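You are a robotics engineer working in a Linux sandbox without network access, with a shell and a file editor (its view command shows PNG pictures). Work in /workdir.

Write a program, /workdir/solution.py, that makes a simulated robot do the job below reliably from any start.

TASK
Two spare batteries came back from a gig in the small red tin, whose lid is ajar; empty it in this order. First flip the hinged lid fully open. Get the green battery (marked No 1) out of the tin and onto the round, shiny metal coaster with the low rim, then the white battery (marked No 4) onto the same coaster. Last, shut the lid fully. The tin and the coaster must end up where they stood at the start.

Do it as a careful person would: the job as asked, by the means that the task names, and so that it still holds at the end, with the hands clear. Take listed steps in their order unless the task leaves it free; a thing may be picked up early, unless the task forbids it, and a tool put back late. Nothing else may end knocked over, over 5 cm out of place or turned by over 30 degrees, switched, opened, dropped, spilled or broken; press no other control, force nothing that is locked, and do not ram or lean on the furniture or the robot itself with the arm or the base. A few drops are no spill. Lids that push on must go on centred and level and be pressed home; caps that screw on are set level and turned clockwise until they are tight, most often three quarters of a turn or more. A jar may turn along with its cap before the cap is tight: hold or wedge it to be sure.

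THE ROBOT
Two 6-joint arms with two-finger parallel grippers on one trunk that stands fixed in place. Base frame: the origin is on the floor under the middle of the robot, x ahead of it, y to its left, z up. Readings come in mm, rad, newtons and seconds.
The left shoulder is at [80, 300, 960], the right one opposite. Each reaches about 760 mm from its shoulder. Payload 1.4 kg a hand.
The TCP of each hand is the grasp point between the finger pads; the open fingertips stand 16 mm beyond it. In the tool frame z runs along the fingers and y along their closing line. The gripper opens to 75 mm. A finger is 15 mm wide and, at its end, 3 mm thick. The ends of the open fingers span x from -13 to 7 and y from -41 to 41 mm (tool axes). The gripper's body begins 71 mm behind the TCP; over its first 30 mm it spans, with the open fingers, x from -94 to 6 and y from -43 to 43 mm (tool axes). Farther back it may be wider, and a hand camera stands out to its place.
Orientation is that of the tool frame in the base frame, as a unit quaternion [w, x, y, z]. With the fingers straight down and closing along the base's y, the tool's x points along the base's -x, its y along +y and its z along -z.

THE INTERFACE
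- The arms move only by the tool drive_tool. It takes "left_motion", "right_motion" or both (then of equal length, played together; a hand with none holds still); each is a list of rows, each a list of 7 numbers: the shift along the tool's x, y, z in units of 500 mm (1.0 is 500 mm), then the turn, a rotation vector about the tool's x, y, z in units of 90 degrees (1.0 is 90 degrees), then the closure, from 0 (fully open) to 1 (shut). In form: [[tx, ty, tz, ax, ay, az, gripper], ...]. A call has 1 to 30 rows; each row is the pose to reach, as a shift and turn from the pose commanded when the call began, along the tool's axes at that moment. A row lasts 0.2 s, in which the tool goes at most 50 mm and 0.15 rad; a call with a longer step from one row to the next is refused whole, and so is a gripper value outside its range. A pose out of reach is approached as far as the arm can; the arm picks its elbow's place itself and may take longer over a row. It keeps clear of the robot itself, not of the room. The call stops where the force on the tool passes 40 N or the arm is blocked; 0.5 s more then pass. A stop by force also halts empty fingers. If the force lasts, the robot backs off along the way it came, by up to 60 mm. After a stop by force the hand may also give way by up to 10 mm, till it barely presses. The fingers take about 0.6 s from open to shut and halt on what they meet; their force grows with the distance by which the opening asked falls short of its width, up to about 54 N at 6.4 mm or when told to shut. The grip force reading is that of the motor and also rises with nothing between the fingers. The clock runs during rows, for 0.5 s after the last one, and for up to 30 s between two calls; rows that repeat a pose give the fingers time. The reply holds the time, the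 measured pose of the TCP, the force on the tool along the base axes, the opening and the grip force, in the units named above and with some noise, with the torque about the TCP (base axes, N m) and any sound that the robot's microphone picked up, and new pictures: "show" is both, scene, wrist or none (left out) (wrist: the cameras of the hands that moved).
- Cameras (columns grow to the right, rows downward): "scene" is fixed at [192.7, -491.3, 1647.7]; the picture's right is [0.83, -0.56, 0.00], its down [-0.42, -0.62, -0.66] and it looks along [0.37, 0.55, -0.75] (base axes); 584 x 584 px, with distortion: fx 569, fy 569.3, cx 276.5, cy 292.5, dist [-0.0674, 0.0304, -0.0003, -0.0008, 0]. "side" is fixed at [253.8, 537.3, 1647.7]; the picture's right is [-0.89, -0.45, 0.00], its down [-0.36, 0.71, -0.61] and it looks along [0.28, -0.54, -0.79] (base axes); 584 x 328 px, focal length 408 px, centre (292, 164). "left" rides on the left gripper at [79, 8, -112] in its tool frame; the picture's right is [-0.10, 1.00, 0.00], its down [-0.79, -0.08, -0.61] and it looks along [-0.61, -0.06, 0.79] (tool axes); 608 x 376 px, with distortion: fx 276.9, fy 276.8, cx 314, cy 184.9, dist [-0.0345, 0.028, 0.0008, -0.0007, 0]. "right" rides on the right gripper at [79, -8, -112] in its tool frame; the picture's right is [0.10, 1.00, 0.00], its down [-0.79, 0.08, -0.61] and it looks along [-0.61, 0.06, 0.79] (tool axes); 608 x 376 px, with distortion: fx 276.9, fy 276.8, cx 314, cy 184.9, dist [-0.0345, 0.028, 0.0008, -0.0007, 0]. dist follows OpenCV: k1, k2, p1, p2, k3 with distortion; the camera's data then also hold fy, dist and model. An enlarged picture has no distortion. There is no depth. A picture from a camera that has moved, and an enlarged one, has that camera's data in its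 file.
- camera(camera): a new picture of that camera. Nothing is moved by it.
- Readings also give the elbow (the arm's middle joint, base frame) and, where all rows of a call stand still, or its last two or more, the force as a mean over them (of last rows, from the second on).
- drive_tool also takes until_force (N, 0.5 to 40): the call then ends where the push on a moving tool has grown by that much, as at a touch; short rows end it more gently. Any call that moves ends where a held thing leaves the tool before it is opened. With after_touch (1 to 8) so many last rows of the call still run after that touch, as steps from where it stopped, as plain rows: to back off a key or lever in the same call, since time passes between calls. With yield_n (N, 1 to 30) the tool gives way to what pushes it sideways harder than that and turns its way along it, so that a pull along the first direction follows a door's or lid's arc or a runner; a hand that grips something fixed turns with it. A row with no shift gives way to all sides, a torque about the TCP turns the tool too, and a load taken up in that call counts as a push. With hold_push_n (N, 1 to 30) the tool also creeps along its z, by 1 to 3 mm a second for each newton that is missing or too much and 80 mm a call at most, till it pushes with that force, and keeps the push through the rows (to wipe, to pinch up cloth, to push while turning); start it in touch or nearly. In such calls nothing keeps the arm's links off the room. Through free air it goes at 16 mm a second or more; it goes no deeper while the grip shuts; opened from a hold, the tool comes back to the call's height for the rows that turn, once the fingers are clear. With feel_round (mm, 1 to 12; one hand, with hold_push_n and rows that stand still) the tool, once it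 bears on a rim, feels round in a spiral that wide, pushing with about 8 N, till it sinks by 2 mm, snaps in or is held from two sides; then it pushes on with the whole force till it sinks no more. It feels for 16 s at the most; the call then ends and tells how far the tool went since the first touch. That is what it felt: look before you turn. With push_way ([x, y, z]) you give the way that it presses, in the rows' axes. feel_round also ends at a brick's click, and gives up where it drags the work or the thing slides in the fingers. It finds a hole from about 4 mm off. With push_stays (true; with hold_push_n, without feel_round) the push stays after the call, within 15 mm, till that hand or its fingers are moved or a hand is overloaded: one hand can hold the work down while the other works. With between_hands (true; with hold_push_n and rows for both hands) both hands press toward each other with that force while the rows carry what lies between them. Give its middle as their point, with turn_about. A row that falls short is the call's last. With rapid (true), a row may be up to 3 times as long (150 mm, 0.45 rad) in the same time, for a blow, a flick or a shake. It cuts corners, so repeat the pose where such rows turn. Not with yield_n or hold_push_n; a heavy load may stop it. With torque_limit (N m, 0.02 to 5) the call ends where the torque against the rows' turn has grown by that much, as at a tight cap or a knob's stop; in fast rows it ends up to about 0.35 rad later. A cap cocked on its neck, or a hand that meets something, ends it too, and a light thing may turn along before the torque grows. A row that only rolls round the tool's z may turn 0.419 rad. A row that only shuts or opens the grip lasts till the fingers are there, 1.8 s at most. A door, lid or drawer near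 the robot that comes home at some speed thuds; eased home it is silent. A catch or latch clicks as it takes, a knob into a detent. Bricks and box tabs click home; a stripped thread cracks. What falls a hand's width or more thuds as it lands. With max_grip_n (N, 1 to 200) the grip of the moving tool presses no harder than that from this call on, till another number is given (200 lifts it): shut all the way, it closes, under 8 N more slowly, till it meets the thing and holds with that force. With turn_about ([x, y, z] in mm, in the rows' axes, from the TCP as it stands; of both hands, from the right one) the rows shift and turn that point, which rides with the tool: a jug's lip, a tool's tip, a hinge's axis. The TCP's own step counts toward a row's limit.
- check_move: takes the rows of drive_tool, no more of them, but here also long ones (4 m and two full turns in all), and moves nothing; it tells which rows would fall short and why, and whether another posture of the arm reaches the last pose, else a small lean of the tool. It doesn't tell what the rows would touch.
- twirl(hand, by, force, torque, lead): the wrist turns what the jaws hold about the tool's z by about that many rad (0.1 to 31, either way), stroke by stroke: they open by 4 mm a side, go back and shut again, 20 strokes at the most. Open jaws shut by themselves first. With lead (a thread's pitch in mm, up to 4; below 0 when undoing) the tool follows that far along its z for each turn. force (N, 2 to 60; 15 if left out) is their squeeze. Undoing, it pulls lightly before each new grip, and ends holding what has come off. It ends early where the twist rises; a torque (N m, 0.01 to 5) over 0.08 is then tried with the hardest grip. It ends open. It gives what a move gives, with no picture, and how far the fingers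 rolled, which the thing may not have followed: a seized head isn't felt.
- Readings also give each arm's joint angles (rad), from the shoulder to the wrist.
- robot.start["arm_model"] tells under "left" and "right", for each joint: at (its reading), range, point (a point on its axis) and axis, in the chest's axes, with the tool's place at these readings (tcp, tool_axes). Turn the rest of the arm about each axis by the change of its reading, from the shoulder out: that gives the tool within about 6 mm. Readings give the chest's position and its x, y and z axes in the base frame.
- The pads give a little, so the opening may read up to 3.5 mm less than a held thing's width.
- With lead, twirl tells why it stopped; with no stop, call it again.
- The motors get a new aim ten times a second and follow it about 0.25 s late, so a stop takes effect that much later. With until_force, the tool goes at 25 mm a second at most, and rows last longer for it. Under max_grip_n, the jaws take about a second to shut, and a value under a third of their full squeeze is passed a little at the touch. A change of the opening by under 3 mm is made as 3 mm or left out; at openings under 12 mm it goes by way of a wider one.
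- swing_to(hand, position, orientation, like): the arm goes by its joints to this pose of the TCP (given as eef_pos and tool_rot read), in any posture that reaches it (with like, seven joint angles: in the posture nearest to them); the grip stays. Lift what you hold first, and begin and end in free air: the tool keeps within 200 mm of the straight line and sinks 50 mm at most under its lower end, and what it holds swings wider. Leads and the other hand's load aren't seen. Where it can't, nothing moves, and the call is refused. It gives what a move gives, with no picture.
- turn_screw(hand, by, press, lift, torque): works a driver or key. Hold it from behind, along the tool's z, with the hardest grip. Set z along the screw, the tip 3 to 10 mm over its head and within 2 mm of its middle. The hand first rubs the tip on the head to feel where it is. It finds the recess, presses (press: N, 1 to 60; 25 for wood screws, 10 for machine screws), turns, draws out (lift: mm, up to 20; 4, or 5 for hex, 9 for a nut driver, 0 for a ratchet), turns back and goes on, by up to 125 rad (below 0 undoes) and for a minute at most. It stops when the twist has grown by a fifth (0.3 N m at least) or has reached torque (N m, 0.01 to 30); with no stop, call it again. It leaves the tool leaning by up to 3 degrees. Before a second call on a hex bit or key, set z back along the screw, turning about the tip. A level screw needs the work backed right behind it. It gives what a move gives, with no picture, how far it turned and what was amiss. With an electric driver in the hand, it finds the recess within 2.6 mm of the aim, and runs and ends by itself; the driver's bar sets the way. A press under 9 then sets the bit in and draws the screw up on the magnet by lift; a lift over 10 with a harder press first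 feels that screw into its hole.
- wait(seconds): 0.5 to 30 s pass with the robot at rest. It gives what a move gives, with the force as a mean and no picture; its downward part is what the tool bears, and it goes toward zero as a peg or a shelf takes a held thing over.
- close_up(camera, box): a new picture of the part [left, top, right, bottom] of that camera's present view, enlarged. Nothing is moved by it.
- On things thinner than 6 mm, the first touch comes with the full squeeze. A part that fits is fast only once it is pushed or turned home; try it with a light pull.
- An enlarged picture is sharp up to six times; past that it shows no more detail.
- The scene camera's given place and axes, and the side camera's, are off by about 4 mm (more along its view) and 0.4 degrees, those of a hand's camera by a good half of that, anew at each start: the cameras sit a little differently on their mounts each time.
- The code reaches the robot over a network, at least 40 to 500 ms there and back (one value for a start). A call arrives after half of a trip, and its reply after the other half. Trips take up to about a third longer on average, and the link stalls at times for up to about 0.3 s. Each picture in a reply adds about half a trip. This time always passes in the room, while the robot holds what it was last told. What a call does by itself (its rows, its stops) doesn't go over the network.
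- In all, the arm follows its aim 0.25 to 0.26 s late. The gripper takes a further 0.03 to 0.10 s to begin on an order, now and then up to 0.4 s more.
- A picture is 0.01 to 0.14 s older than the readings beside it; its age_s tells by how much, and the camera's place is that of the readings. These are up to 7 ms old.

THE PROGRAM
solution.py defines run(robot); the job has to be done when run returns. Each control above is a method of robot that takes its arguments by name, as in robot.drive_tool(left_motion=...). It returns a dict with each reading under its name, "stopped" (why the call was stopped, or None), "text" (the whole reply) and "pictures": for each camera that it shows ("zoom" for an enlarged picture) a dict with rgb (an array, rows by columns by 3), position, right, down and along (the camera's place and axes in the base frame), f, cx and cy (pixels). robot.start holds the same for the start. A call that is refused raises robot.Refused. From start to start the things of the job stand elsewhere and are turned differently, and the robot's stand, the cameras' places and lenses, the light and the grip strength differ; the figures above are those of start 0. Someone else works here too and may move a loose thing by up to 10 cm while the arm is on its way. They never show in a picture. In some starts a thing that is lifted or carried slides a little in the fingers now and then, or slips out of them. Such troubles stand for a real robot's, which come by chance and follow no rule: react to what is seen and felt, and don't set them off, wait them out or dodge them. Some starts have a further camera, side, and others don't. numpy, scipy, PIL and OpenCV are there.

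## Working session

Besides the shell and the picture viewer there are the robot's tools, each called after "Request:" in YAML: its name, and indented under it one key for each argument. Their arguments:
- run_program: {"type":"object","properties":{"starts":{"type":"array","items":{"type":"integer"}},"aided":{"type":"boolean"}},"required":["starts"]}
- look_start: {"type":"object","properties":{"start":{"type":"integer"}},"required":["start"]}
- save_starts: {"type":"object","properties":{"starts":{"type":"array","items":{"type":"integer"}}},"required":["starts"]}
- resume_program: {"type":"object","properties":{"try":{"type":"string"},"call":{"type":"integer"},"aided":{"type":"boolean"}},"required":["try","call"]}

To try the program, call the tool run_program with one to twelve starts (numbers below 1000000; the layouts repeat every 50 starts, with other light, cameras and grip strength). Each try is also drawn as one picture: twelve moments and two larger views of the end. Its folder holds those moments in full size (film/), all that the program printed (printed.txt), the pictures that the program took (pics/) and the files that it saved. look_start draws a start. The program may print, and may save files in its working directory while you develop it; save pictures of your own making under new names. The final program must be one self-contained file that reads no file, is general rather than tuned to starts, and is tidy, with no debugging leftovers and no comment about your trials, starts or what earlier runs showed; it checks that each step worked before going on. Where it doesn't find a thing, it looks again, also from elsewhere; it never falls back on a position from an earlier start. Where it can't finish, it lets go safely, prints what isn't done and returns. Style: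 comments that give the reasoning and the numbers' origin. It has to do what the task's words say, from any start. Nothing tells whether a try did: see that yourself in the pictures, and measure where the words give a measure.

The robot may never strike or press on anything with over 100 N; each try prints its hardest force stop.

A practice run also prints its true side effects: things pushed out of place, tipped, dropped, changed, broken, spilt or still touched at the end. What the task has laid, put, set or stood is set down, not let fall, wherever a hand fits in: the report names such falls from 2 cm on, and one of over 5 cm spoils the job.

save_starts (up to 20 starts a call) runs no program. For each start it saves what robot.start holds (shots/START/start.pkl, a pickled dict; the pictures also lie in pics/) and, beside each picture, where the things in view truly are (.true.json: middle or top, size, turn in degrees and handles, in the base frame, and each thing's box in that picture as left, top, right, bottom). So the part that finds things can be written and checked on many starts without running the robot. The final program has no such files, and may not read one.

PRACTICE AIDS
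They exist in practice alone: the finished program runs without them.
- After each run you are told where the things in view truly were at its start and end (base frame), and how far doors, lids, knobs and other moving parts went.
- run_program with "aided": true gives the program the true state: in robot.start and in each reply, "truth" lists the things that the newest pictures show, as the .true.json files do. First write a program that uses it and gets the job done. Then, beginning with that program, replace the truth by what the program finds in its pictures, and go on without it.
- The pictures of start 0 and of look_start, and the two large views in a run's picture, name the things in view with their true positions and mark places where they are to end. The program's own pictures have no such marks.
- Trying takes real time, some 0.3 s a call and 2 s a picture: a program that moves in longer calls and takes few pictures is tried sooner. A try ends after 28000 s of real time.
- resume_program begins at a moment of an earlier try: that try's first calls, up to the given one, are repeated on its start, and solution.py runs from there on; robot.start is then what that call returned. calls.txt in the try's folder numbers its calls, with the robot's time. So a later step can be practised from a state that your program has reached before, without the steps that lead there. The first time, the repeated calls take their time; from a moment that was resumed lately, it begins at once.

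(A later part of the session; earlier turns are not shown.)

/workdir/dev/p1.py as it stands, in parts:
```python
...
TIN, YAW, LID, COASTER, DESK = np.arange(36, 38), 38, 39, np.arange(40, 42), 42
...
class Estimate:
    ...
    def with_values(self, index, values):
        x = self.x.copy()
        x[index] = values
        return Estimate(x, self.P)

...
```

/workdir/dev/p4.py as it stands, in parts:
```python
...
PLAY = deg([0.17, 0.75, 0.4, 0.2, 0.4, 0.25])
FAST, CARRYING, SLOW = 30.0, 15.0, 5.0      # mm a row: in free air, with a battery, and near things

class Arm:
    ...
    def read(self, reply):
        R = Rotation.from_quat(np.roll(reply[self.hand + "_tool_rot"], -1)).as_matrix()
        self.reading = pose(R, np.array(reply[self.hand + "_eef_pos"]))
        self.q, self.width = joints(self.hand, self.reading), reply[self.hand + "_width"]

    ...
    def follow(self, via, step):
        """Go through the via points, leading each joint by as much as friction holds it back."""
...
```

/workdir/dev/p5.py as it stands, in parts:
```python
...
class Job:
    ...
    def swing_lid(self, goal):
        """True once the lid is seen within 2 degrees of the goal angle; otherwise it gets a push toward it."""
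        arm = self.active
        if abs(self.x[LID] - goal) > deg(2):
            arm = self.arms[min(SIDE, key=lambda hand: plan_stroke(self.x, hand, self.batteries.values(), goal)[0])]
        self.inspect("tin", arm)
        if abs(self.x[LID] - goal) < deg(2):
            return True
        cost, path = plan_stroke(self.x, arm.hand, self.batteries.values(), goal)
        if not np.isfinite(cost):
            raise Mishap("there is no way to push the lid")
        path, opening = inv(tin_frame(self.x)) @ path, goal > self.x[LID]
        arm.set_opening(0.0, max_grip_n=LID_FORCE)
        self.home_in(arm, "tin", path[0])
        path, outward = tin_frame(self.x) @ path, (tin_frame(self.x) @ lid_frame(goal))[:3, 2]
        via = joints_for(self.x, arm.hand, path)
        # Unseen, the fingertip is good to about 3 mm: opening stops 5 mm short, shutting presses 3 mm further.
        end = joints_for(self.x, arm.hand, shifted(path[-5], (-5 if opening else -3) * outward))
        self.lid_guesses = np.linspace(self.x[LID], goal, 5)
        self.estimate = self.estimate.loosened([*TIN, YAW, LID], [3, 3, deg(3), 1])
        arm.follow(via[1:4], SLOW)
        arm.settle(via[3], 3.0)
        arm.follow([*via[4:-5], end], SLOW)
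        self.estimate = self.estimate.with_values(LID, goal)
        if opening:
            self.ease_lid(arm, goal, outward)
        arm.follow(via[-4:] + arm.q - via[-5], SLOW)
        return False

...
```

```bash
cd /workdir/dev; cat p3.py; cat dbg.py; cat show.sh mk.sh
```

```text
# ----------------------------------------------------------------------------- planning
# Planners return true poses. Costs are in rough units: 1 is a slight drawback, 10 a risk.

def joints_for(x, hand, T):
    """The joint readings at which the tool really is at T."""
    error = x[ERRORS[hand]]
    return joints(hand, inv(nudge(error[6:], arm_base(hand))) @ T) - error[:6]


def lifted(hand, q, height):
    """The tool raised by the shoulder alone: always in reach, and near the desk it is straight up."""
    out = norm((forward(hand, q)[..., :3, 3] - arm_base(hand))[..., :2]) - SHOULDER_OUT
    return q - np.asarray(height / out)[..., None] * np.eye(6)[1]


def bearing(hand, point):
    x, y = point[:2] - arm_base(hand)[:2]
    return np.arctan2(y, x)


def box_skin(box, step):
    """Points on a box's faces; a box thinner than a third of the step gets one layer."""
    axes = [np.linspace(a, b, int(np.ceil((b - a) / step)) + 1) if b - a > step / 3 else [(a + b) / 2]
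            for a, b in box.T]
    points = np.stack(grid(*axes), 1)
    return points[np.any([np.isin(points[:, i], (axis[0], axis[-1])) for i, axis in enumerate(axes)], 0)]


TIN_WALLS = np.array([p for p in box_skin(TIN_BOX, 5.0) if (np.abs(p[:2]) == TIN_BOX[1, :2]).any()])
LID_SKIN = np.vstack([box_skin(box, 5.0) for box in LID_BOXES])


def lid_balls(x, angle):
    return with_radius(carry(tin_frame(x) @ lid_frame(angle), LID_SKIN), 0.6)


def obstacles(x, batteries=(), with_lid=True):
    """The tin and the batteries as balls. The coaster counts as a raised part of the floor."""
    balls = [with_radius(carry(tin_frame(x), TIN_WALLS), 0.5)]
    return np.vstack(balls + [lid_balls(x, x[LID])] * with_lid + [battery.balls() for battery in batteries])


def headroom(x, T, balls):
    """How high the lowest of some balls that ride on the tool is above what lies under it."""
    points = carry(T, balls[:, :3])
    return (points[..., 2] - balls[:, 3] - floor_under(x, points)).min(-1)


def gap(hand, width, T, balls, held=None):
    """Least distance from the hand, and the battery that it holds, to the balls."""
    points = ((balls[:, :3] - T[..., None, :3, 3]) @ T[..., :3, :3]).astype(np.float32)
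    distance = hand_distance(hand, width, points)
    if held:
        distance = np.minimum(distance, held.distance(points))
    return (distance - balls[:, 3]).min(-1)


def clearance(x, hand, width, T, balls, held=None):
    outline = np.vstack([finger_outline(width), bulk_outline(hand)] + ([held.balls()] if held else []))
    return np.minimum(gap(hand, width, T, balls, held), headroom(x, T, outline))


def squeeze(room, scale):
    """The cost of having only this much room: 10 at none, and not allowed below that."""
    return np.where(room >= 0, 10 * np.exp(-np.maximum(room, 0) / scale), np.inf)


def strain(x, hand, T):
    """The cost of nearing a joint's limit, which leaves no room to correct the pose."""
    q = joints_for(x, hand, T)
    return 0.5 * squeeze(np.minimum(q - JOINT_LOW, JOINT_HIGH - q).min(-1), 0.12)


def cheapest(cost, slow_cost, most=600):
    """The least total and its index. The slow part is only worked out where it can matter."""
    order = np.argsort(cost)[:most]
    best = np.inf, 0
    for k in range(0, len(order), 40):
        index = order[k:k + 40]
        if cost[index[0]] >= best[0]:
            break
        total = cost[index] + slow_cost(index)
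        best = min(best, (total.min(), index[total.argmin()]))
    return best


def fill_in(hand, via, step):
    """Joint angles along straight lines through the via points, one for each row of a move."""
    path = []
    for a, b in zip(via, via[1:]):
        T = forward(hand, np.linspace(a, b, 9))
        parts = inv(T[:-1]) @ T[1:]
        # 0.11 rad a row leaves room for corrections under the limit of 0.15.
        count = int(8 * max(norm(parts[:, :3, 3]).max() / step, norm(to_rotvec(parts[:, :3, :3])).max() / 0.11)) + 1
        path += list(np.linspace(a, b, count + 1)[1:])


def plan_route(x, hand, start, end, width, balls, held, room):
    """Via points for the lowest way that keeps `room` mm clear, or as much as its ends have."""
    best = -np.inf, None
    for rise, fall in sorted(itertools.product((0, 15, 35, 70, 120), repeat=2), key=sum):
        via = [start, lifted(hand, start, rise), lifted(hand, end, fall), end]
        T = true_pose(x, hand, np.vstack([start, fill_in(hand, via, 10.0)]))
        free = clearance(x, hand, width, T, balls, held)
        need = np.minimum(*(free[k] - 1 + 0.25 * norm(T[:, :3, 3] - T[k, :3, 3]) for k in (0, -1)))
        best = max(best, ((free - np.minimum(need, room)).min(), via), key=lambda way: way[0])
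        if best[0] >= 0:
            break
    return best[1]


def plan_look(x, hand, q, target, balls, room, shunned):
    """A pose from which the hand's camera sees the target well, past the fingers and the lid.

    The camera keeps away from the shunned places, from where looking has led nowhere before.
    """
    heading, lean, roll, distance = grid(deg(np.arange(-40, 41, 20)), deg(np.arange(0, 81, 10)),
                                         deg(np.arange(-100, 101, 25)), [190, 230, 280, 350, 420])
    R = attitude(bearing(hand, target) + heading, lean, roll)
    mount = camera_mount(hand)
    # 18 degrees above the picture's middle: the fingers fill its lower half.
    sight = R @ (mount[:3, :3] @ [0, -np.sin(deg(18)), np.cos(deg(18))])
    eye = target - distance[:, None] * sight
    T = pose(R, eye - R @ mount[:3, 3])
    hidden = hits_box(tin_frame(x) @ lid_frame(x[LID]), LID_BOXES[0] * 1.2, target, -sight) & (x[LID] > deg(60))
    cost = (strain(x, hand, T) + 8 * (1 + sight[:, 2]) + distance / 80 + 10 * hidden
            + 0.4 * np.abs(joints_for(x, hand, T) - q).sum(1)
            + sum(4 * np.exp(-(norm(eye - place) / 50)**2) for place in shunned)
            + 0.1 * np.maximum(T[:, 0, 3] - target[0], 0))       # things stand at the back of the desk
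    total, k = cheapest(cost + squeeze(headroom(x, T, finger_outline(FULL_WIDTH)) - room, 5),
                        lambda i: squeeze(clearance(x, hand, FULL_WIDTH, T[i], balls) - room, 5))
    return total, T[k]


def finger_skin():
    """Points on the last 40 mm of the shut fingers."""
    z, across, side = grid(np.arange(16, -25, -2.5), np.linspace(0, 1, 6), [-1, 1])
    flare, thick = np.interp(z, FINGER_Z, FINGER_FLARE), np.interp(z, FINGER_Z, FINGER_THICK)
    return np.stack([FINGER_EDGE + across * (flare - FINGER_EDGE), side * thick, z], 1)


def plan_stroke(x, hand, batteries, goal):
    """Poses that turn the lid to the goal angle with the shut fingers: four to come, the stroke, four to go.

    The hand keeps its attitude while its tip follows one spot of the lid round the hinge.
    It comes and goes along its own axis: being tapered, the fingers touch nothing that way.
    """
    way = np.sign(goal - x[LID])                   # opening pushes from inside, shutting from outside
    angles = np.linspace(x[LID], goal, 2 + int(abs(goal - x[LID]) / deg(13)))
    lids = tin_frame(x) @ lid_frame(angles)
    # The spots lie at least 12 mm inside the lid's edges, so that the tip can't slip off.
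    heading, lean, roll, along, lever = grid(deg(np.arange(-45, 46, 15)), deg(np.arange(10, 81, 10)),
                                             deg(np.arange(-100, 101, 25)), [-34, -17, 0, 17, 34], [44, 52])
    R = attitude(bearing(hand, x[TIN]) + heading, lean, roll)
    T = pose(R, carry(lids, np.stack([along, -lever, 0 * lever], 1)) - R @ FINGERTIP)
    keep = np.isfinite(strain(x, hand, T[[0, -1]]).max(0)) & (headroom(x, T[[0, -1]], bulk_outline(hand)).min(0) > 0)
    T, along, lever = T[:, keep], along[keep], lever[keep]

    # Back each pose off along the lid's normal till the fingers just touch the lid.
    depth = np.zeros(T.shape[:2])
    for k, lid in enumerate(lids):
        skin = carry(inv(lid) @ T[k], finger_skin())
        for low, high in LID_BOXES:
            over = ((skin[..., :2] > low[:2] - 1.2) & (skin[..., :2] < high[:2] + 1.2)).all(-1)
            face = low[2] if way > 0 else high[2]
            depth[k] = np.maximum(depth[k], (over * way * (skin[..., 2] - face)).max(-1))
    push = way * lids[:, None, :3, 2]
    T = shifted(T, -depth[..., None] * push)
    stand_off = 4.0
    near = shifted(T, -stand_off * push)
    back = [pose(np.eye(3), [0, 0, -k]) for k in (15, 30, 50)]
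    coming, going = ([near[k]] + [near[k] @ shift for shift in back] for k in (0, -1))
    path = np.array([*coming[::-1], *T, *going])
    fixed = obstacles(x, batteries, with_lid=False)

    def slow_cost(i):
        # Standing off should open a like gap; where it doesn't, the touch is a glancing one.
        loose = np.min([gap(hand, 0, near[k, i], lid_balls(x, angles[k])) for k in (0, len(angles) // 2, -1)], 0)
        outside = np.minimum(*(gap(hand, 0, path[k, i], lid_balls(x, angles[k])) for k in (0, -1)))
        free = gap(hand, 0, path[[1, 2, 3, 4, 5, -6, -5], :][:, i], fixed).min(0)
        return squeeze(loose - 1, 2) + squeeze(free - 1, 3) + squeeze(outside - 6, 5)

    cost = (strain(x, hand, path).max(0) + squeeze(headroom(x, path, bulk_outline(hand)).min(0), 6)
            + 0.15 * depth.max(0) + 0.15 * depth[-1] + np.abs(along) / 40 + 60 / lever)
    total, k = cheapest(cost, slow_cost)
    return total, path[:, k] if np.isfinite(total) else None


PAD = np.array([0.0, 0.0, 10.0])        # the middle of the fingers' contact with a lying battery
RELEASE_WIDTH = 16.3                    # the least that the jaws open from a battery
HOVER = 30.0                            # clears the tin's wall by 12 mm
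PLAIN_BATTERY = Battery(np.zeros(3), np.eye(3)[0])      # a battery in its own frame


class Grip:
    """A way to hold a lying battery: the fingers lean out along it, with their tips on the floor.

    The battery's middle sticks out by `offset` beyond the fingers, which adds to the reach.
    """

    def __init__(self, hand, lean, offset):
        R = attitude(0.0, lean)
        self.hand = hand
        # The tool's pose in the battery's frame, and the battery in the tool's.
        self.pose = pose(R, [-offset - R[0] @ PAD, 0, -CELL_RADIUS - R[2] @ [FINGER_EDGE, 0, FINGERTIP[2]]])
        self.battery = PLAIN_BATTERY.moved(inv(self.pose))
        # Moderate leans leave the camera most room and view; central grips hold best.
        self.cost = abs(lean - deg(30)) / deg(25) + (offset / 15)**2


GRIPS = [Grip(*entry) for entry in itertools.product(SIDE, deg([15, 25, 35, 43, 50]), (-15, -8, 0, 9, 15, 21))]


def descent(x, hand, T):
    """The poses that the tool passes on its way down to T."""
    return true_pose(x, hand, np.array([lifted(hand, joints_for(x, hand, T), rise) for rise in (0, 8, 18, HOVER)]))


def plan_pick(x, grip, battery, others):
    """The cost, tool pose and opening for taking a battery with a given grip."""
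    # A hand that is a little askew or aside still works: closing brings the battery into line.
    end, skew, aside, width = grid([-1, 1], deg([0, -7, 7, -14, 14, -22, 22]), [0, -1.5, 1.5, -3, 3], [20.0, 24.0, 32.0])
    hand, axis = grip.hand, end[:, None] * battery.axis
    pad = carry(grip.pose, PAD[None])[0, 0]
    R = turn(2, np.arctan2(axis[:, 1], axis[:, 0]) + skew)
    T = pose(R, battery.centre + pad * (axis - R[:, :, 0]) + aside[:, None] * R[:, :, 1]) @ grip.pose
    fixed = obstacles(x)

    def slow_cost(i):
        cost = squeeze(gap(hand, width[i, None], descent(x, hand, T[i]), fixed).min(0), 3)
        # What counts is that the tips get past the batteries' widest part. They roll aside, so 2 mm of overlap can do.
        for cell in (battery, *others):
            cost += 2 * squeeze(gap(hand, width[i, None], shifted(T[i], 5 * UP), cell.balls()) + 2, 1.5)
        return cost

    cost = (grip.cost + strain(x, hand, T) + squeeze(headroom(x, T, bulk_outline(hand)), 4)
            + 12 * np.abs(skew) + np.abs(aside) / 4)
    total, k = cheapest(cost, slow_cost)
    return total, T[k], width[k]


def plan_release(x, grip, spots, spot_cost, others):
    """The cost and tool pose for laying a held battery on one of the spots (battery frames).

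    Upright, the hand's camera meets the desk before the arm is at full stretch. Twisting the
    hand about the battery adds up to 55 mm of reach, but then the battery rolls some 5 mm down
    the lower finger. The upper fingertip stops it, but from 46 degrees on it would be too high.
    """
    twists = deg([0, 12, 20, 26, 31, 35, 39, 43])
    k, twist, slope = grid(np.arange(len(spots)), np.r_[twists, -twists[1:]], deg([0, -3, -6]))
    hand, roll_way = grip.hand, np.outer(-8 * np.sin(twist), [0, 1, 0])
    T = spots[k] @ pose(turn(1, slope) @ turn(0, twist), roll_way) @ grip.pose
    keep = np.isfinite(strain(x, hand, shifted(T, np.outer(8 * np.abs(twist), UP))))
    T, k, twist, slope = T[keep], k[keep], twist[keep], slope[keep]
    # Lower each pose till a fingertip or an end of the battery touches.
    tips = with_radius(finger_slices(RELEASE_WIDTH)[:, -1].reshape(-1, 3), 0.0)
    lowest = np.vstack([tips, grip.battery.balls()[[0, -1]]])
    fall = floor_under(x, spots[k, :3, 3]) - (carry(T, lowest[:, :3])[..., 2] - lowest[:, 3]).min(1)
    T = shifted(T, fall[:, None] * UP)
    fixed = obstacles(x)

    def slow_cost(i):
        cost = squeeze(gap(hand, RELEASE_WIDTH, descent(x, hand, T[i]), fixed, grip.battery).min(0), 3)
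        for other in others:
            cost += squeeze(gap(hand, RELEASE_WIDTH, T[i], other.balls()), 2)
        return cost

    cost = (spot_cost[k] + strain(x, hand, T) + 0.5 * squeeze(headroom(x, T, bulk_outline(hand)), 4)
            + 22 * twist**2 + squeeze(deg(46) - np.abs(twist), deg(3)) + 12 * np.abs(slope))
    total, best = cheapest(cost, slow_cost)
    return total, T[best] if np.isfinite(total) else None


def coaster_spots(x, hand, others):
    """Places on the coaster and their costs. The first battery takes the far side, to leave room."""
    others = [other for other in others if on_coaster(x, other.centre)]
    askew, along, across = grid(deg(np.arange(-48, 49, 8)), [0, -6, -12, -17, -22, -26],
                                [0, -6, 6, -11, 11, -15, 15, -19, 19] if others else [-8, 8, -12, 12])
    R = turn(2, bearing(hand, x[COASTER]) + askew)
    middle = coaster_centre(x) + (COASTER_TOP + CELL_RADIUS) * UP
    spots = pose(R, middle + along[:, None] * R[:, :, 0] + across[:, None] * R[:, :, 1])
    # An end may stick out over the edge by 10 mm, but only as a last resort.
    cost = 2.7 * squeeze(COASTER_RADIUS + 10 - np.hypot(CELL_HALF - along, across), 4)
    if others:
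        apart = others[0].distance(carry(spots, PLAIN_BATTERY.balls()[:, :3])).min(1) - CELL_RADIUS
        cost += (across / 18)**2 + squeeze(apart - 3, 3)
    else:
        cost += (12 - np.abs(across)) / 3 + np.where(across * askew > 0, np.inf, 0)
    return spots[np.isfinite(cost)], cost[np.isfinite(cost)]


def relay_spots(x, taker, others):
    """Places on the bare mat near the tin and the coaster where a grip can take over, and their costs."""
    ahead, aside, yaw = grid(np.arange(-120, 41, 20), np.arange(-100, 101, 25), deg(np.arange(-45, 46, 15)))
    places = (x[TIN] + x[COASTER]) / 2 + np.stack([ahead, aside], 1)
    things = np.array([x[TIN], x[COASTER]] + [other.centre[:2] for other in others if place_of(x, other.centre) == "mat"])
    apart = norm(places - things[:, None])
    # 90 mm leaves 10 mm past the tin's corner. The mat is only known to reach about as near as the things on it.
    keep = (apart.min(0) > 90) & (places[:, 0] > things[:2, 0].min() - 45)
    spots = pose(turn(2, yaw), np.column_stack([places, np.full(len(yaw), x[DESK] + CELL_RADIUS)]))[keep]
    takeover = spots @ taker.pose
    cost = 2 * strain(x, taker.hand, takeover) + squeeze(gap(taker.hand, 32, takeover, obstacles(x)) - 5, 12)
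    cost += apart[:2, keep].sum(0) / 150
    best = np.argsort(cost)[:80]
    return spots[best], cost[best]


def plan_carry(x, battery, others):
    """The grip to take a battery with, and the one to lay it on the coaster with.

    They differ where no one grip suits both ends; the battery then changes grips on the mat.
    """
    picks = np.array([plan_pick(x, grip, battery, others)[0] for grip in GRIPS])
    releases = np.array([plan_release(x, grip, *coaster_spots(x, grip.hand, others), others)[0] for grip in GRIPS])
    direct, taker = (picks + releases).argmin(), (releases + [grip.cost for grip in GRIPS]).argmin()
    # A battery that already lies on the mat is only laid there again if nothing else will do.
    detour = 1000 if place_of(x, battery.centre) == "mat" else 10
    if picks[direct] + releases[direct] < picks.min() + releases[taker] + detour:
        return GRIPS[direct], GRIPS[direct]
    if not np.isfinite(picks.min() + releases[taker]):
        raise Mishap("the battery or the coaster is out of reach")
    spots = relay_spots(x, GRIPS[taker], others)
    giver = min(np.argsort(picks)[:8], key=lambda k: picks[k] + plan_release(x, GRIPS[k], *spots, others)[0])
    return GRIPS[giver], GRIPS[taker]

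# ---------------- development only
import pickle,time,traceback
np.set_printoptions(suppress=True,linewidth=200,precision=1)
_n=[0];_G={}
def _draw(view,x,name,extra=(),outl=True):
    im=np.clip(view.rgb,0,255).astype(np.uint8)[...,::-1].copy();im[view.free==0]//=2
    for o in(tin_outline,coaster_outline)*outl:
        px,_=o(view,x)
        for u,v in px(x):cv2.circle(im,(int(u*8),int(v*8)),6,(0,255,0),-1,cv2.LINE_AA,3)
    for u,v in extra:cv2.circle(im,(int(u*8),int(v*8)),12,(255,0,255),-1,cv2.LINE_AA,3)
    _n[0]+=1;cv2.imwrite(f'd{_n[0]:02d}_{name}.jpg',im)
def _save(job,view,tag,**kw):
    raw=dict(view.raw);raw['rgb']=cv2.imencode('.png',np.ascontiguousarray(raw['rgb']))[1]
    d=dict(camera=view.camera,raw=raw,free=cv2.imencode('.png',view.free)[1],x=job.estimate.x,P=job.estimate.P,lids=job.lid_guesses,tag=tag,
           batteries={k:(b.centre,b.axis) for k,b in job.batteries.items()},truth=_G.get('truth'),**kw)
    if view.camera in SIDE:a=job.arms[view.camera];d.update(q=a.q,mount=a.mount,width=a.width,held=a.held and (a.held.centre,a.held.axis))
    pickle.dump(d,open(f'v{_n[0]:02d}.pkl','wb'))
_vi=View.__init__
def _vinit(self,camera,picture,place):_vi(self,camera,picture,place);self.raw=picture
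View.__init__=_vinit
_fit=Job.fit
def _f(self,thing,view,prior,any_yaw=False):
    _G['job']=self
    t=time.time();r=_fit(self,thing,view,prior,any_yaw);x=r[0].x
    _draw(view,x,thing+'_'+view.camera);_save(self,view,thing,prior=(prior.x,prior.P),any_yaw=any_yaw,fitted=(x,r[0].P))
    print(f'  [{_n[0]}] fit {thing} {view.camera} q {r[1]:.2f} s {r[2]:.1f} tin {x[TIN]} yaw {np.degrees(x[YAW])%360-360:.1f} lid {np.degrees(x[LID]):.1f} co {x[COASTER]} desk {x[DESK]:.1f} {time.time()-t:.1f}s')
    return r
Job.fit=_f
_fb=find_battery
def find_battery(view,x,colour,around,radius,last_axis=None):
    t=time.time();b,s=_fb(view,x,colour,around,radius,last_axis)
    if b:
        _draw(view,x,'b_'+colour,view.project(x,b.centre+np.array([-25,17.5,25])[:,None]*b.axis),False);_save(_G['job'],view,'battery',colour=colour,around=around,radius=radius,last_axis=last_axis,found=(b.centre,b.axis,s))
        tr=[np.array(k['centre']) for k in (_G.get('truth') or []) if 'battery' in k['name'] and 'centre' in k]
        tr=min(tr,key=lambda c:norm(c-b.centre)) if tr else None
        print(f'  [{_n[0]}] {colour} {s:.2f} {place_of(x,b.centre)} {b.centre} yaw {np.degrees(np.arctan2(b.axis[1],b.axis[0])):.0f} true {tr} {time.time()-t:.1f}s')
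    return b,s
_fo=Arm.follow
def _follow(self,via,step):
    try:_fo(self,via,step)
    finally:print(f'    {self.hand} to {forward(self.hand,via[-1])[:3,3]} miss {self.miss(via[-1])} w {self.width} t {self.t} F {self.F}')
Arm.follow=_follow
_so=Arm.set_opening
def _seto(self,width,**o):
    _so(self,width,**o);print(f'    open {width} -> {self.width} t {self.t}')
    if _G.get('film') and self.raised and true_pose(_G['job'].x,self.hand,self.q)[2,3]<975:
        j=_G['job'];p=true_pose(j.x,self.hand,self.q)[:3,3]
        for c in [self.hand]+j.fixed_cameras[:1]:
            v=j.close_up(c,p,60);_draw(v,j.x,'grip_'+c,(),False);_save(j,v,'grip')
Arm.set_opening=_seto
_rd=Arm.read
def _read(self,reply):
    _rd(self,reply);self.t=reply['t'];self.F=reply[self.hand+'_force']
    odd=[l for l in reply['text'].split('\n') if l.strip() and not l.startswith(('t:','left_','right_','chest')) and 'joints allow' not in l]
    if odd and reply is not self.robot.start:print('TEXT',' | '.join(odd)[:300])
Arm.read=_read
def _gname(g):
    k=GRIPS.index(g)%30;return '%s %d/%d'%(g.hand,(15,25,35,43,50)[k//6],(-15,-8,0,9,15,21)[k%6])
_pc=plan_carry
def plan_carry(x,b,o):
    t=time.time();r=_pc(x,b,o);print(f'PLAN {_gname(r[0])} -> {_gname(r[1])} {time.time()-t:.1f}s');return r
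_pk=Job.pick
def _pick(self,colour,g,tk):
    c,T,w=plan_pick(self.x,g,self.batteries[colour],self.others(colour));print(f'PICK {colour} cost {c:.1f} w {w} at {T[:3,3]}');return _pk(self,colour,g,tk)
Job.pick=_pick
_ly=Job.lay
def _lay(self,giving_up=False):
    colour,g,tk=self.load;o=self.others(colour)
    c,T=plan_release(self.x,g,*(coaster_spots(self.x,g.hand,o) if g is tk else relay_spots(self.x,tk,o)),o)
    if T is not None:
        B=T@inv(g.pose);print(f'LAY {colour} cost {c:.1f} at {B[:3,3]} yaw {np.degrees(np.arctan2(B[1,0],B[0,0])):.0f} twist {np.degrees(np.arcsin(B[2,1])):.0f} slope {np.degrees(np.arcsin(-B[2,0])):.0f}')
    return _ly(self,giving_up)
Job.lay=_lay
class _Proxy:
    def __init__(s,r):s._r=r;s.start=r.start;s.Refused=r.Refused
    def __getattr__(s,k):
        f=getattr(s._r,k)
        def g(**kw):
            r=f(**kw)
            if r.get('truth'):_G['truth']=r['truth']['things'] if isinstance(r['truth'],dict) else r['truth']
            return r
        return g
_run=run
def run(robot):
    _run(_Proxy(robot))
#!/bin/bash
# compact log of a run
cut -c1-170 /workdir/runs/$1*/printed.txt | grep -v "^    \(left\|right\) to" | sed 's/ tin \[/ t[/; s/ yaw / y/; s/ desk / d/; s/ [0-9.]*s$//; s/  */ /g; s/ co \[[^]]*\]\( d[0-9.]*\)/&/' | grep -v "${2:-zzzz}"
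#!/bin/bash
cd /workdir/dev; cat p1.py p2.py p3.py p4.py p5.py "$@" > ../solution.py; python3 -m py_compile ../solution.py && echo built; rm -rf ../__pycache__
```

```bash
cd /workdir/dev; cat p2.py
```

```text
# ------------------------------------------------------------------------------- vision

class View:
    """A picture without distortion, and its camera's pose as a function of the state."""

    def __init__(self, camera, picture, place):
        self.camera, self.place = camera, place
        self.f, self.centre = picture["f"], np.array([picture["cx"], picture["cy"]])
        rgb = np.ascontiguousarray(picture["rgb"])
        if "dist" in picture:
            ideal = np.array([[self.f, 0, self.centre[0]], [0, self.f, self.centre[1]], [0, 0, 1]])
            real = ideal.copy()
            real[1, 1] = picture["fy"]
            rgb = cv2.undistort(rgb, real, np.array(picture["dist"], float), None, ideal)
        self.rgb = cv2.GaussianBlur(rgb.astype(np.float32), (0, 0), 0.8)
        self.free = np.zeros(rgb.shape[:2], np.uint8)      # 1 where the picture can be used
        self.free[3:-3, 3:-3] = 1

    def pixels(self, local):
        return self.centre + self.f * local[..., :2] / np.maximum(local[..., 2:], 1.0)

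    def project(self, x, points):
        return self.pixels(carry(inv(self.place(x)), points))

    def rays(self, x, uv):
        """The camera's place and the directions through the pixels, in the base frame."""
        C = self.place(x)
        return C[:3, 3], np.concatenate([(uv - self.centre) / self.f, np.ones_like(uv[..., :1])], -1) @ C[:3, :3].T

    def scale(self, x, point):
        """Pixels to the mm at a point."""
        return self.f / max(carry(inv(self.place(x)), point[None])[0, 2], 50.0)

    def usable(self, uv):
        return sample(self.free, uv) > 0

    def without(self, bodies):
        """The view less what some convex bodies (corners in the camera's frame) cover, and 2 mm around them."""
        view = copy.copy(self)
        view.free = self.free.copy()
        for body in bodies:
            outline = cv2.convexHull(np.clip(self.pixels(body), -1e4, 1e4).astype(np.int32))
            cv2.fillConvexPoly(view.free, outline, 0)
            cv2.polylines(view.free, [outline], True, 0, 1 + int(4 * self.f / max(body[:, 2].max(), 100)))
        return view


def sample(image, uv):
    """The image at any array of pixel places; zero outside it."""
    flat = uv.reshape(-1, 2).astype(np.float32)
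    rows = np.pad(flat, ((0, -len(flat) % 256 + 256), (0, 0))).reshape(-1, 256, 2)
    values = cv2.remap(image, rows, None, cv2.INTER_LINEAR).reshape(-1, *image.shape[2:])
    return values[:len(flat)].reshape(uv.shape[:-1] + image.shape[2:])


def redness(rgb):
    """0 to 1 whatever the brightness. R - 2G + B is near zero for grey and for orange wood."""
    return np.tanh(np.maximum(rgb @ np.float32([1, -2, 1]), 0) / (rgb.sum(-1) + 15) / 0.2)


def gradients(rgb):
    """Relative change of each colour along the columns and the rows."""
    log = np.log(rgb + 20)
    return cv2.Sobel(log, -1, 1, 0) / 8, cv2.Sobel(log, -1, 0, 1) / 8


def calibrate_mount(hand, views):
    """The camera's true place on the hand, from where the open fingers show in its pictures.

    The mount is off by some 2 mm, which is most of the play in the grasp. The fingers stay
    put while the background changes, so their edges add up over the pictures.
    """
    # The straight parts of a finger's outline (ends in the tool frame, number of points).
    edges = [((6.5, 40.4, 14), (6.5, 44.7, -10), 14), ((6.5, 46.7, -16), (6.5, 59.6, -46), 14),
             ((-8.5, 37.8, 14), (-50, 39.8, -35), 16), ((5.8, 38.3, 16), (5.8, 40.7, 16), 3)]
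    mount = camera_mount(hand)
    lines = [carry(inv(mount), np.linspace(a, b, n) * [1, side, 1]) for a, b, n in edges for side in (-1, 1)]
    slopes = [gradients(view.rgb) for view in views]
    best = np.zeros(3)
    for step in (0.6, 0.15):
        across = np.arange(-10, 11) * step
        shifts = best + np.stack(grid(across, across, np.arange(-4, 5) * 3 * step), 1)
        score = 0
        for (view, (du, dv)), points in itertools.product(zip(views, slopes), lines):
            tu, tv = unit(view.pixels(points[-1]) - view.pixels(points[0])).astype(np.float32)
            score += sample(np.sqrt(norm(du * tv - dv * tu)), view.pixels(points - shifts[:, None])).sum(1)
        best = shifts[score.argmax()]
    return mount @ pose(np.eye(3), best)


def top_view(view, x, height, step=2.0):
    """The picture laid flat on a level plane over the part of the desk that is in reach."""
    xs, ys = np.arange(300, 960, step), np.arange(-450, 450, step)
    places = np.stack(grid(xs, ys, [x[DESK] + height]), 1).reshape(len(xs), len(ys), 3)
    uv = view.project(x, places)
    return sample(view.rgb, uv), view.usable(uv), places


def peaks(score, places, count, apart):
    """The best places of a score map as (score, x and y), at least `apart` mm from each other."""
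    score, found = score.copy(), []
    for _ in range(count):
        best = np.unravel_index(score.argmax(), score.shape)
        found.append((float(score[best]), places[best][:2]))
        score[norm(places - places[best]) < apart] = -np.inf
    return found


def tin_candidates(view, x):
    """Red patches of the tin's size with a surround that is not red (unlike the floor)."""
    rgb, seen, places = top_view(view, x, 20.0)
    red = redness(rgb) * seen
    # The surround is the band from 70 to 100 mm out.
    surround = (cv2.blur(red, (100, 100)) - 0.49 * cv2.blur(red, (70, 70))) / 0.51
    score = cv2.GaussianBlur(red, (0, 0), 12) - 1.5 * surround
    return [peak for peak in peaks(score, places, 3, 80) if peak[0] > 0.12]


def coaster_candidates(view, x):
    """Places with an edge all around them at the coaster's radius."""
    rgb, seen, places = top_view(view, x, COASTER_TOP)
    du, dv = gradients(rgb)
    seen = cv2.erode(seen.astype(np.uint8), np.ones((3, 3)))
    score = np.zeros(seen.shape, np.float32)
    for out_x, out_y, _ in circle(1.0, 0, 32).astype(np.float32):
        across, along = norm(dv * out_x + du * out_y), norm(du * out_x - dv * out_y)
        edge = cv2.dilate(np.tanh(np.maximum(across - 2 * along, 0) / 0.1) * seen, np.ones((2, 2)))
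        reach = (COASTER_RADIUS - 1) / 2.0
        score += cv2.warpAffine(edge, np.float32([[1, 0, -reach * out_y], [0, 1, -reach * out_x]]), edge.shape[::-1])
    return [peak for peak in peaks(score / 32, places, 3, 40) if peak[0] > 0.3]


def hits_box(frame, box, origin, directions):
    """Whether each ray passes through a box that stands in the given frame."""
    back = inv(frame)
    start, ways = back[:3, :3] @ origin + back[:3, 3], directions @ back[:3, :3].T + 1e-12
    near, far = (box[0] - start) / ways, (box[1] - start) / ways
    return np.minimum(near, far).max(-1) < np.maximum(near, far).min(-1)


def tin_parts(x):
    tin = tin_frame(x)
    return [(tin, TIN_BOX)] + [(tin @ lid_frame(x[LID]), box) for box in LID_BOXES]


def shows_tin(view, x, uv):
    return np.any([hits_box(*part, *view.rays(x, uv)) for part in tin_parts(x)], axis=0)


def find_edges(view, uv, normals, reach, strength):
    """For each point the strongest edge within reach px along its normal, and how strong."""
    steps = np.arange(-reach - 1, reach + 1.1, 0.5)
    across = uv[:, None] + steps[:, None] * normals[:, None]
    tangents = normals[:, None, ::-1] * [1, -1]
    score = strength(sum(sample(view.rgb, across + k * tangents) for k in (-2, 0, 2)) / 3)
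    steps, rows = steps[1:-1], np.arange(len(uv))
    best = np.clip((score * np.exp(-0.5 * (steps / (0.8 * reach))**2)).argmax(1), 1, len(steps) - 2)
    before, peak, after = (score[rows, best + k] for k in (-1, 0, 1))
    between = np.clip(0.5 * (before - after) / np.minimum(before - 2 * peak + after, -1e-6), -1, 1)
    return uv + (steps[best] + 0.5 * between)[:, None] * normals, peak


def fit_outline(view, prior, x, active, outline, stages):
    """Pull a model's outline onto the picture's edges, searching less widely at each stage.

    outline(x) gives a function for the visible points' pixels and their outward normals.
    Returns the new estimate and its quality: the share of the points that lie on a clear edge.
    """
    for reach, strength in stages:
        pixels, normals = outline(x)
        if len(normals) < 25:
            return prior, 0.0
        found, peak = find_edges(view, pixels(x), normals, reach, strength)

        def misfit(state):
            return ((pixels(state) - found) * normals).sum(1)

        # Points of one edge share their error, so each counts as 2 px though it is sharper.
        fitted = prior.updated(misfit, x, active, 2.0, np.minimum(peak, 1), reach)
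        x = fitted.x
    return fitted, float(np.mean((np.abs(misfit(x)) < 1.3) & (peak > 0.3)))


def colour_step(profile):
    return norm(profile[:, :-2] - profile[:, 2:]) / 8


def end_of_red(profile):
    """For a wide search: the tin's light and dark faces are equally red, so only its outline counts."""
    red = redness(profile)
    return np.maximum(7.5 * (red[:, :-2] - red[:, 2:]) + 0.05 * colour_step(profile), 0)


def drop_in_red(profile):
    """For the last pixels: linear in the colours, so blur doesn't shift it. Glare has its colour step."""
    return np.maximum((profile[:, :-2] - profile[:, 2:]) @ [1, -2, 1], 0) / 8 + 0.15 * colour_step(profile)


TIN_EDGES = [box_edges(box, 3.0) for box in (TIN_BOX, *LID_BOXES)]
TIN_MIDDLE = np.array([[0.0, 0, 25]])


def tin_outline(view, x):
    """The points on the tin's edges that have tin on one side and background on the other."""
    def pixels(state, slide=0.0):
        return view.project(state, np.vstack([carry(frame, points + slide * ways) for (frame, _), (points, ways)
                                              in zip(tin_parts(state), TIN_EDGES)]))

    uv = pixels(x)
    normals = unit(pixels(x, 0.5) - uv)[:, ::-1] * [1, -1]
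    mm = view.scale(x, tin_frame(x)[:3, 3])
    ahead, behind = (shows_tin(view, x, uv + k * mm * normals) for k in (0.05, -0.05))
    normals[ahead] *= -1
    keep = (ahead != behind) & ~shows_tin(view, x, uv + 1.3 * mm * normals) & view.usable(uv)
    return (lambda state: pixels(state)[keep]), normals[keep]


def fit_tin(view, prior, yaws, lids):
    """Fit the tin, trying these yaws and lid angles first. Returns the estimate and its quality."""
    mm = view.scale(prior.x, tin_frame(prior.x)[:3, 3])
    shrink = max(1, round(1.2 * mm))
    # Glare can turn much of the lid white, so what is far brighter than the mat counts a little too.
    glare = 0.55 * np.clip(2 * view.rgb[..., 0] / (np.median(view.rgb[..., 0]) + 5) - 3, 0, 1)
    red = ((np.maximum(redness(view.rgb), glare) - 0.4) * view.free)[::shrink, ::shrink].astype(np.float32)
    slack = round(45 * mm / shrink)          # 45 mm covers the arm's worst error at this range
    starts = []
    for yaw, lid in zip(*grid(yaws, lids)):
        guess = prior.with_values([YAW, LID], [yaw, lid])
        shape = np.zeros(red.shape, np.float32)
        for frame, box in tin_parts(guess.x):
            uv = np.clip(view.project(guess.x, carry(frame, corners(*box))) / shrink, -1e4, 1e4)
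            cv2.fillConvexPoly(shape, cv2.convexHull(np.round(uv).astype(np.int32)), 1.0)
        _, score, _, at = cv2.minMaxLoc(cv2.matchTemplate(np.pad(red, slack), shape, cv2.TM_CCORR))
        starts.append((score, guess, (np.array(at) - slack) * shrink))

    def middle(state):
        return view.project(state, carry(tin_frame(state), TIN_MIDDLE))[0]

    active = [*ERRORS[view.camera], *TIN, YAW, LID, DESK]
    stages = [(max(3.0, k * mm), strength) for strength, reaches in
              ((end_of_red, (6, 6, 4, 3)), (drop_in_red, (3.5, 3.5, 2, 0, 0))) for k in reaches]
    best = prior, 0.0
    for _, guess, shift in sorted(starts, key=lambda s: -s[0])[:5]:
        goal = middle(guess.x) + shift
        start = guess.updated(lambda state: middle(state) - goal, guess.x, active, mm)
        fit = fit_outline(view, guess, start.x, active, lambda x: tin_outline(view, x), stages)
        best = max(best, fit, key=lambda f: f[1])
        if best[1] > 0.93:
            break
    return best


def coaster_outline(view, x):
    """The visible points of the rim's upper outer edge."""
    def pixels(state, radius=COASTER_RADIUS):
        return view.project(state, coaster_centre(state) + circle(radius, COASTER_TOP, 90))

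    uv = pixels(x)
    normals = unit(np.roll(uv, -1, 0) - np.roll(uv, 1, 0))[:, ::-1] * [1, -1]
    normals *= np.sign((normals * (uv - uv.mean(0))).sum(1))[:, None]
    keep = view.usable(uv) & ~shows_tin(view, x, uv)
    return (lambda state: pixels(state)[keep]), normals[keep]


def fit_coaster(view, prior):
    """Fit the coaster's rim near where it is expected. Returns the estimate and its quality."""
    x, active = prior.x, [*ERRORS[view.camera], *COASTER, DESK]
    mm = view.scale(x, coaster_centre(x))
    rim = circle(COASTER_RADIUS, COASTER_TOP, 60)

    def pixels(state):
        return view.project(state, coaster_centre(state) + rim).ravel()

    # Slide the rim over the picture in the three ways that it is least sure of, by up to 4 sigma or 45 mm.
    expected, J = linearised(pixels, x, active)
    variances, ways = np.linalg.eigh(J @ prior.P @ J.T / len(rim))
    reaches = np.minimum(4 * np.sqrt(variances[-3:]) / mm + [0, 5, 5], [3, 45, 45]) // 1.5
    slides = np.stack(grid(*(1.5 * mm * np.arange(-n, n + 1) for n in reaches)), 1) @ ways[:, -3:].T
    uv = (expected + slides * np.sqrt(len(rim))).reshape(len(slides), -1, 2)
    normals = unit(np.roll(uv, -1, 1) - np.roll(uv, 1, 1))[..., ::-1] * [1, -1]
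    du, dv = (sample(g, uv) for g in gradients(cv2.GaussianBlur(view.rgb, (0, 0), 0.3 * mm)))
    across = norm(du * normals[..., :1] + dv * normals[..., 1:]) * mm
    best = prior, 0.0
    stages = [(max(3.0, k * mm), colour_step) for k in (3, 2.5, 2, 1.5, 1, 1)]
    # The rim's inner edge and its foot are ellipses too, so the runners-up get a try.
    for k in np.argsort(-(np.tanh(across / 0.3) * view.usable(uv)).sum(1))[:4]:
        start = prior.updated(lambda state: pixels(state) - uv[k].ravel(), x, active, 3 * mm)
        fit = fit_outline(view, prior, start.x, active, lambda state: coaster_outline(view, state), stages)
        best = max(best, fit, key=lambda f: f[1])
        if best[1] > 0.93:
            break
    return best


def greenness(rgb):
    """0 to 1. The sleeve's G - R is a quarter of its brightness, that of grey things a few percent."""
    return np.clip((rgb[..., 1] - rgb[..., 0]) / (rgb.sum(-1) + 15) / 0.08 - 0.6, 0, 1)


def greyness(rgb):
    """0 to 1: no colour beyond a camera's cast. White is told from grey by its dark cap."""
    return np.clip(2.2 - np.ptp(rgb, axis=-1) / (rgb.max(-1) + 10) / 0.18, 0, 1)


PAINT = {"green": greenness, "white": greyness}
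LEAST_SCORE = {"green": 0.5, "white": 0.64}         # the coaster's bright rim can score 0.55 as white
SLEEVE_END = 16.2           # from the battery's middle; beyond it is the dark cap of the plus pole


def hidden_by_tin(view, x):
    """The pixels that show the tin's outside or its lid rather than what lies in it."""
    height, width = view.free.shape
    uv = np.stack(grid(np.arange(0.5, width, 2), np.arange(0.5, height, 2)), 1)
    rays = view.rays(x, uv)
    body, *lid = (hits_box(*part, *rays) for part in tin_parts(x))
    mouth = np.array([[-43.5, -28.5, TIN_BOX[1, 2] - 0.1], [43.5, 28.5, TIN_BOX[1, 2]]])
    hidden = np.any(lid, 0) | body & ~hits_box(tin_frame(x), mouth, *rays)
    return cv2.resize(hidden.reshape(-1, (height + 1) // 2).T.astype(np.uint8), (width, height))


def battery_scores(view, x, layers, guesses, reach):
    """How well a battery at each guess (x, y, yaw) explains the picture, from 0 to 1.

    It needs its colour on the sleeve, an edge down both sides and at both ends, and a step to
    dark where the cap begins. Edges are taken between points `reach` mm to either side of them.
    """
    centres = np.column_stack([guesses[:, :2], floor_under(x, guesses) + CELL_RADIUS])
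    axes, sight = turn(2, guesses[:, 2])[:, :, 0], unit(view.place(x)[:3, 3] - centres)
    across = unit(np.cross(axes, sight))
    frames = pose(np.stack([axes, across, np.cross(across, axes)], 2), centres)     # z faces the camera

    def look(along, sideways, depth=None):
        """The layers at points on the battery's near side, or else at a given z."""
        along, sideways = grid(along, sideways)
        z = np.sqrt(np.maximum(CELL_RADIUS**2 - sideways**2, 0)) if depth is None else depth[:, None]
        points = carry(frames, np.stack([along, sideways, 0 * along], 1)) + z[..., None] * frames[:, None, :3, 2]
        values = sample(layers, view.project(x, points))
        return values[..., :3], values[..., 3], values[..., 4], values[..., 5]

    def mean(values, seen, unseen=0.5):
        # What can't be seen counts with a fifth of the weight.
        return (values * seen + 0.2 * unseen * (1 - seen)).sum(1) / (0.2 + 0.8 * seen).sum(1)

    def edge(inner, outer, unseen=0.5):
        step = norm(inner[0] - outer[0])
        return mean(0.8 * np.tanh(step / 0.35) + 0.2 * np.tanh(step / 1.5), inner[3] * outer[3], unseen)

    sleeve, band = np.linspace(3 - CELL_HALF, SLEEVE_END - 3, 7), [-3.5, 0, 3.5]
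    _, paint, _, seen = look(sleeve, [-4.5, 0, 4.5])
    colour = mean(paint, seen) * np.minimum(seen.mean(1) / 0.5, 1)
    sides = [edge(*(look(sleeve, [side * (CELL_RADIUS + k * reach)]) for k in (-1, 1))) for side in (-1, 1)]
    (bright, _, _, a), (dark, _, _, b) = (look([SLEEVE_END + k * reach], band) for k in (-1, 1))
    _, _, tint, c = look([SLEEVE_END + 3], band)
    cap = mean(np.tanh(np.maximum((bright - dark)[..., 1], 0) / 0.6) * (1 - 0.8 * tint * c), a * b)
    # Where an end faces the camera, the outline is the far side of that face.
    rim = CELL_RADIUS * np.sign((axes * sight).sum(1))
    ends = [edge(*(look([end * (CELL_HALF + k * reach)], [-1, 1], -end * rim) for k in (-1, 1))) for end in (-1, 1)]
    # A shaded face looks much like the cap. A guess that mixes them up leaves the true cap beyond its bare end.
    beyond = [look([-CELL_HALF - 3, -CELL_HALF - 5], [sideways], rim) for sideways in (-10, 0, 10)]
    left_over = np.minimum(edge(*beyond[:2], 0), edge(*beyond[1:], 0))
    inside = in_tin(x, carry(frames, corners([-CELL_HALF, -6, 0], [CELL_HALF, 6, 0])))
    through_wall = inside.any(1) & ~inside.all(1)
    shape = 0.24 * np.minimum(*sides) + 0.14 * sum(sides) + 0.3 * cap + 0.1 * sum(ends) - 0.2 * left_over
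    return colour * shape - 0.15 * through_wall


def find_battery(view, x, colour, around, radius, last_axis=None):
    """The best battery of a colour lying within the radius of a point, and its score."""
    mm = view.scale(x, around)
    seen = view.free * (1 - hidden_by_tin(view, x))
    tint = redness(view.rgb)**6 + greenness(view.rgb)       # the cap is grey, but mirrors some of the tin's red
    layers = np.dstack([np.log(view.rgb + 20), PAINT[colour](view.rgb), tint, seen]).astype(np.float32)

    def scores(guesses, reach):
        parts = np.array_split(guesses, len(guesses) // 4000 + 1)
        score = np.concatenate([battery_scores(view, x, layers, part, reach) for part in parts])
        # On the dark mat the cap hardly shows; then it is taken to point the way it did before.
        return score if last_axis is None else score + 0.03 * (turn(2, guesses[:, 2])[:, :, 0] @ last_axis - 1)

    # Only places with the right colour and some contrast nearby are worth trying at every yaw.
    places = around[:2] + np.stack(grid(*[np.arange(-radius, radius + 1, 2.5)] * 2), 1)
    uv = view.project(x, np.column_stack([places, floor_under(x, places) + CELL_RADIUS]))
    green = cv2.GaussianBlur(layers[..., 1], (0, 0), mm)
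    contrast = cv2.morphologyEx(green, cv2.MORPH_GRADIENT, np.ones([int(20 * mm)] * 2, np.uint8))
    places = places[(sample(cv2.GaussianBlur(layers[..., 3] * seen, (0, 0), 2 * mm), uv) > 0.5) & (sample(contrast, uv) > 0.2)]
    if not len(places):
        return None, 0.0
    k, yaw = grid(np.arange(len(places)), deg(np.arange(0, 360, 12)))
    guesses = np.column_stack([places[k], yaw])
    best = None, 0.0
    for guess in guesses[np.argsort(-scores(guesses, 2.5))[:12]]:
        for step, reach in ((1.0, 1.8), (0.4, 1.0)):
            near = guess + np.stack(grid(*[np.arange(-3, 4) * step] * 2, np.arange(-3, 4) * step * deg(2.5)), 1)
            score = scores(near, reach)
            guess = near[score.argmax()]
        centre = np.r_[guess[:2], floor_under(x, guess) + CELL_RADIUS]
        best = max(best, (Battery(centre, turn(2, guess[2])[:, 0]), float(score.max())), key=lambda found: found[1])
    return best
```

```bash
cd /workdir/dev; python3 - <<'E'
import re
s=open('p5.py').read()
s=s.replace("""        arm.follow([*via[4:-5], end], SLOW)
        self.estimate = self.estimate.with_values(LID, goal)
""","""        arm.follow(via[4:-5], SLOW)
        arm.follow([end], CREEP)
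        self.estimate = self.estimate.with_values(LID, goal)
""")
open('p5.py','w').write(s)
s=open('p4.py').read()
s=s.replace("FAST, CARRYING, SLOW = 30.0, 15.0, 5.0      # mm a row: in free air, with a battery, and near things",
"# mm a row: in free air, with a battery, near things, and to ease the lid home without a thud.\nFAST, CARRYING, SLOW, CREEP = 30.0, 15.0, 5.0, 1.0")
open('p4.py','w').write(s)
s=open('p2.py').read()
s=s.replace('''LEAST_SCORE = {"green": 0.5, "white": 0.64}         # the coaster's bright rim can score 0.55 as white''','''LEAST_SCORE = {"green": 0.5, "white": 0.58}         # the coaster's bright rim can score 0.45 as white''')
open('p2.py','w').write(s)
E
./mk.sh dbg.py; ls ../runs | tail -5; df -h /workdir | tail -1
```

```text
built
015_start4
015_start48
015_start6
016_start21
016_start4
/dev/vda        252G  2.2G   79G   3% /
```

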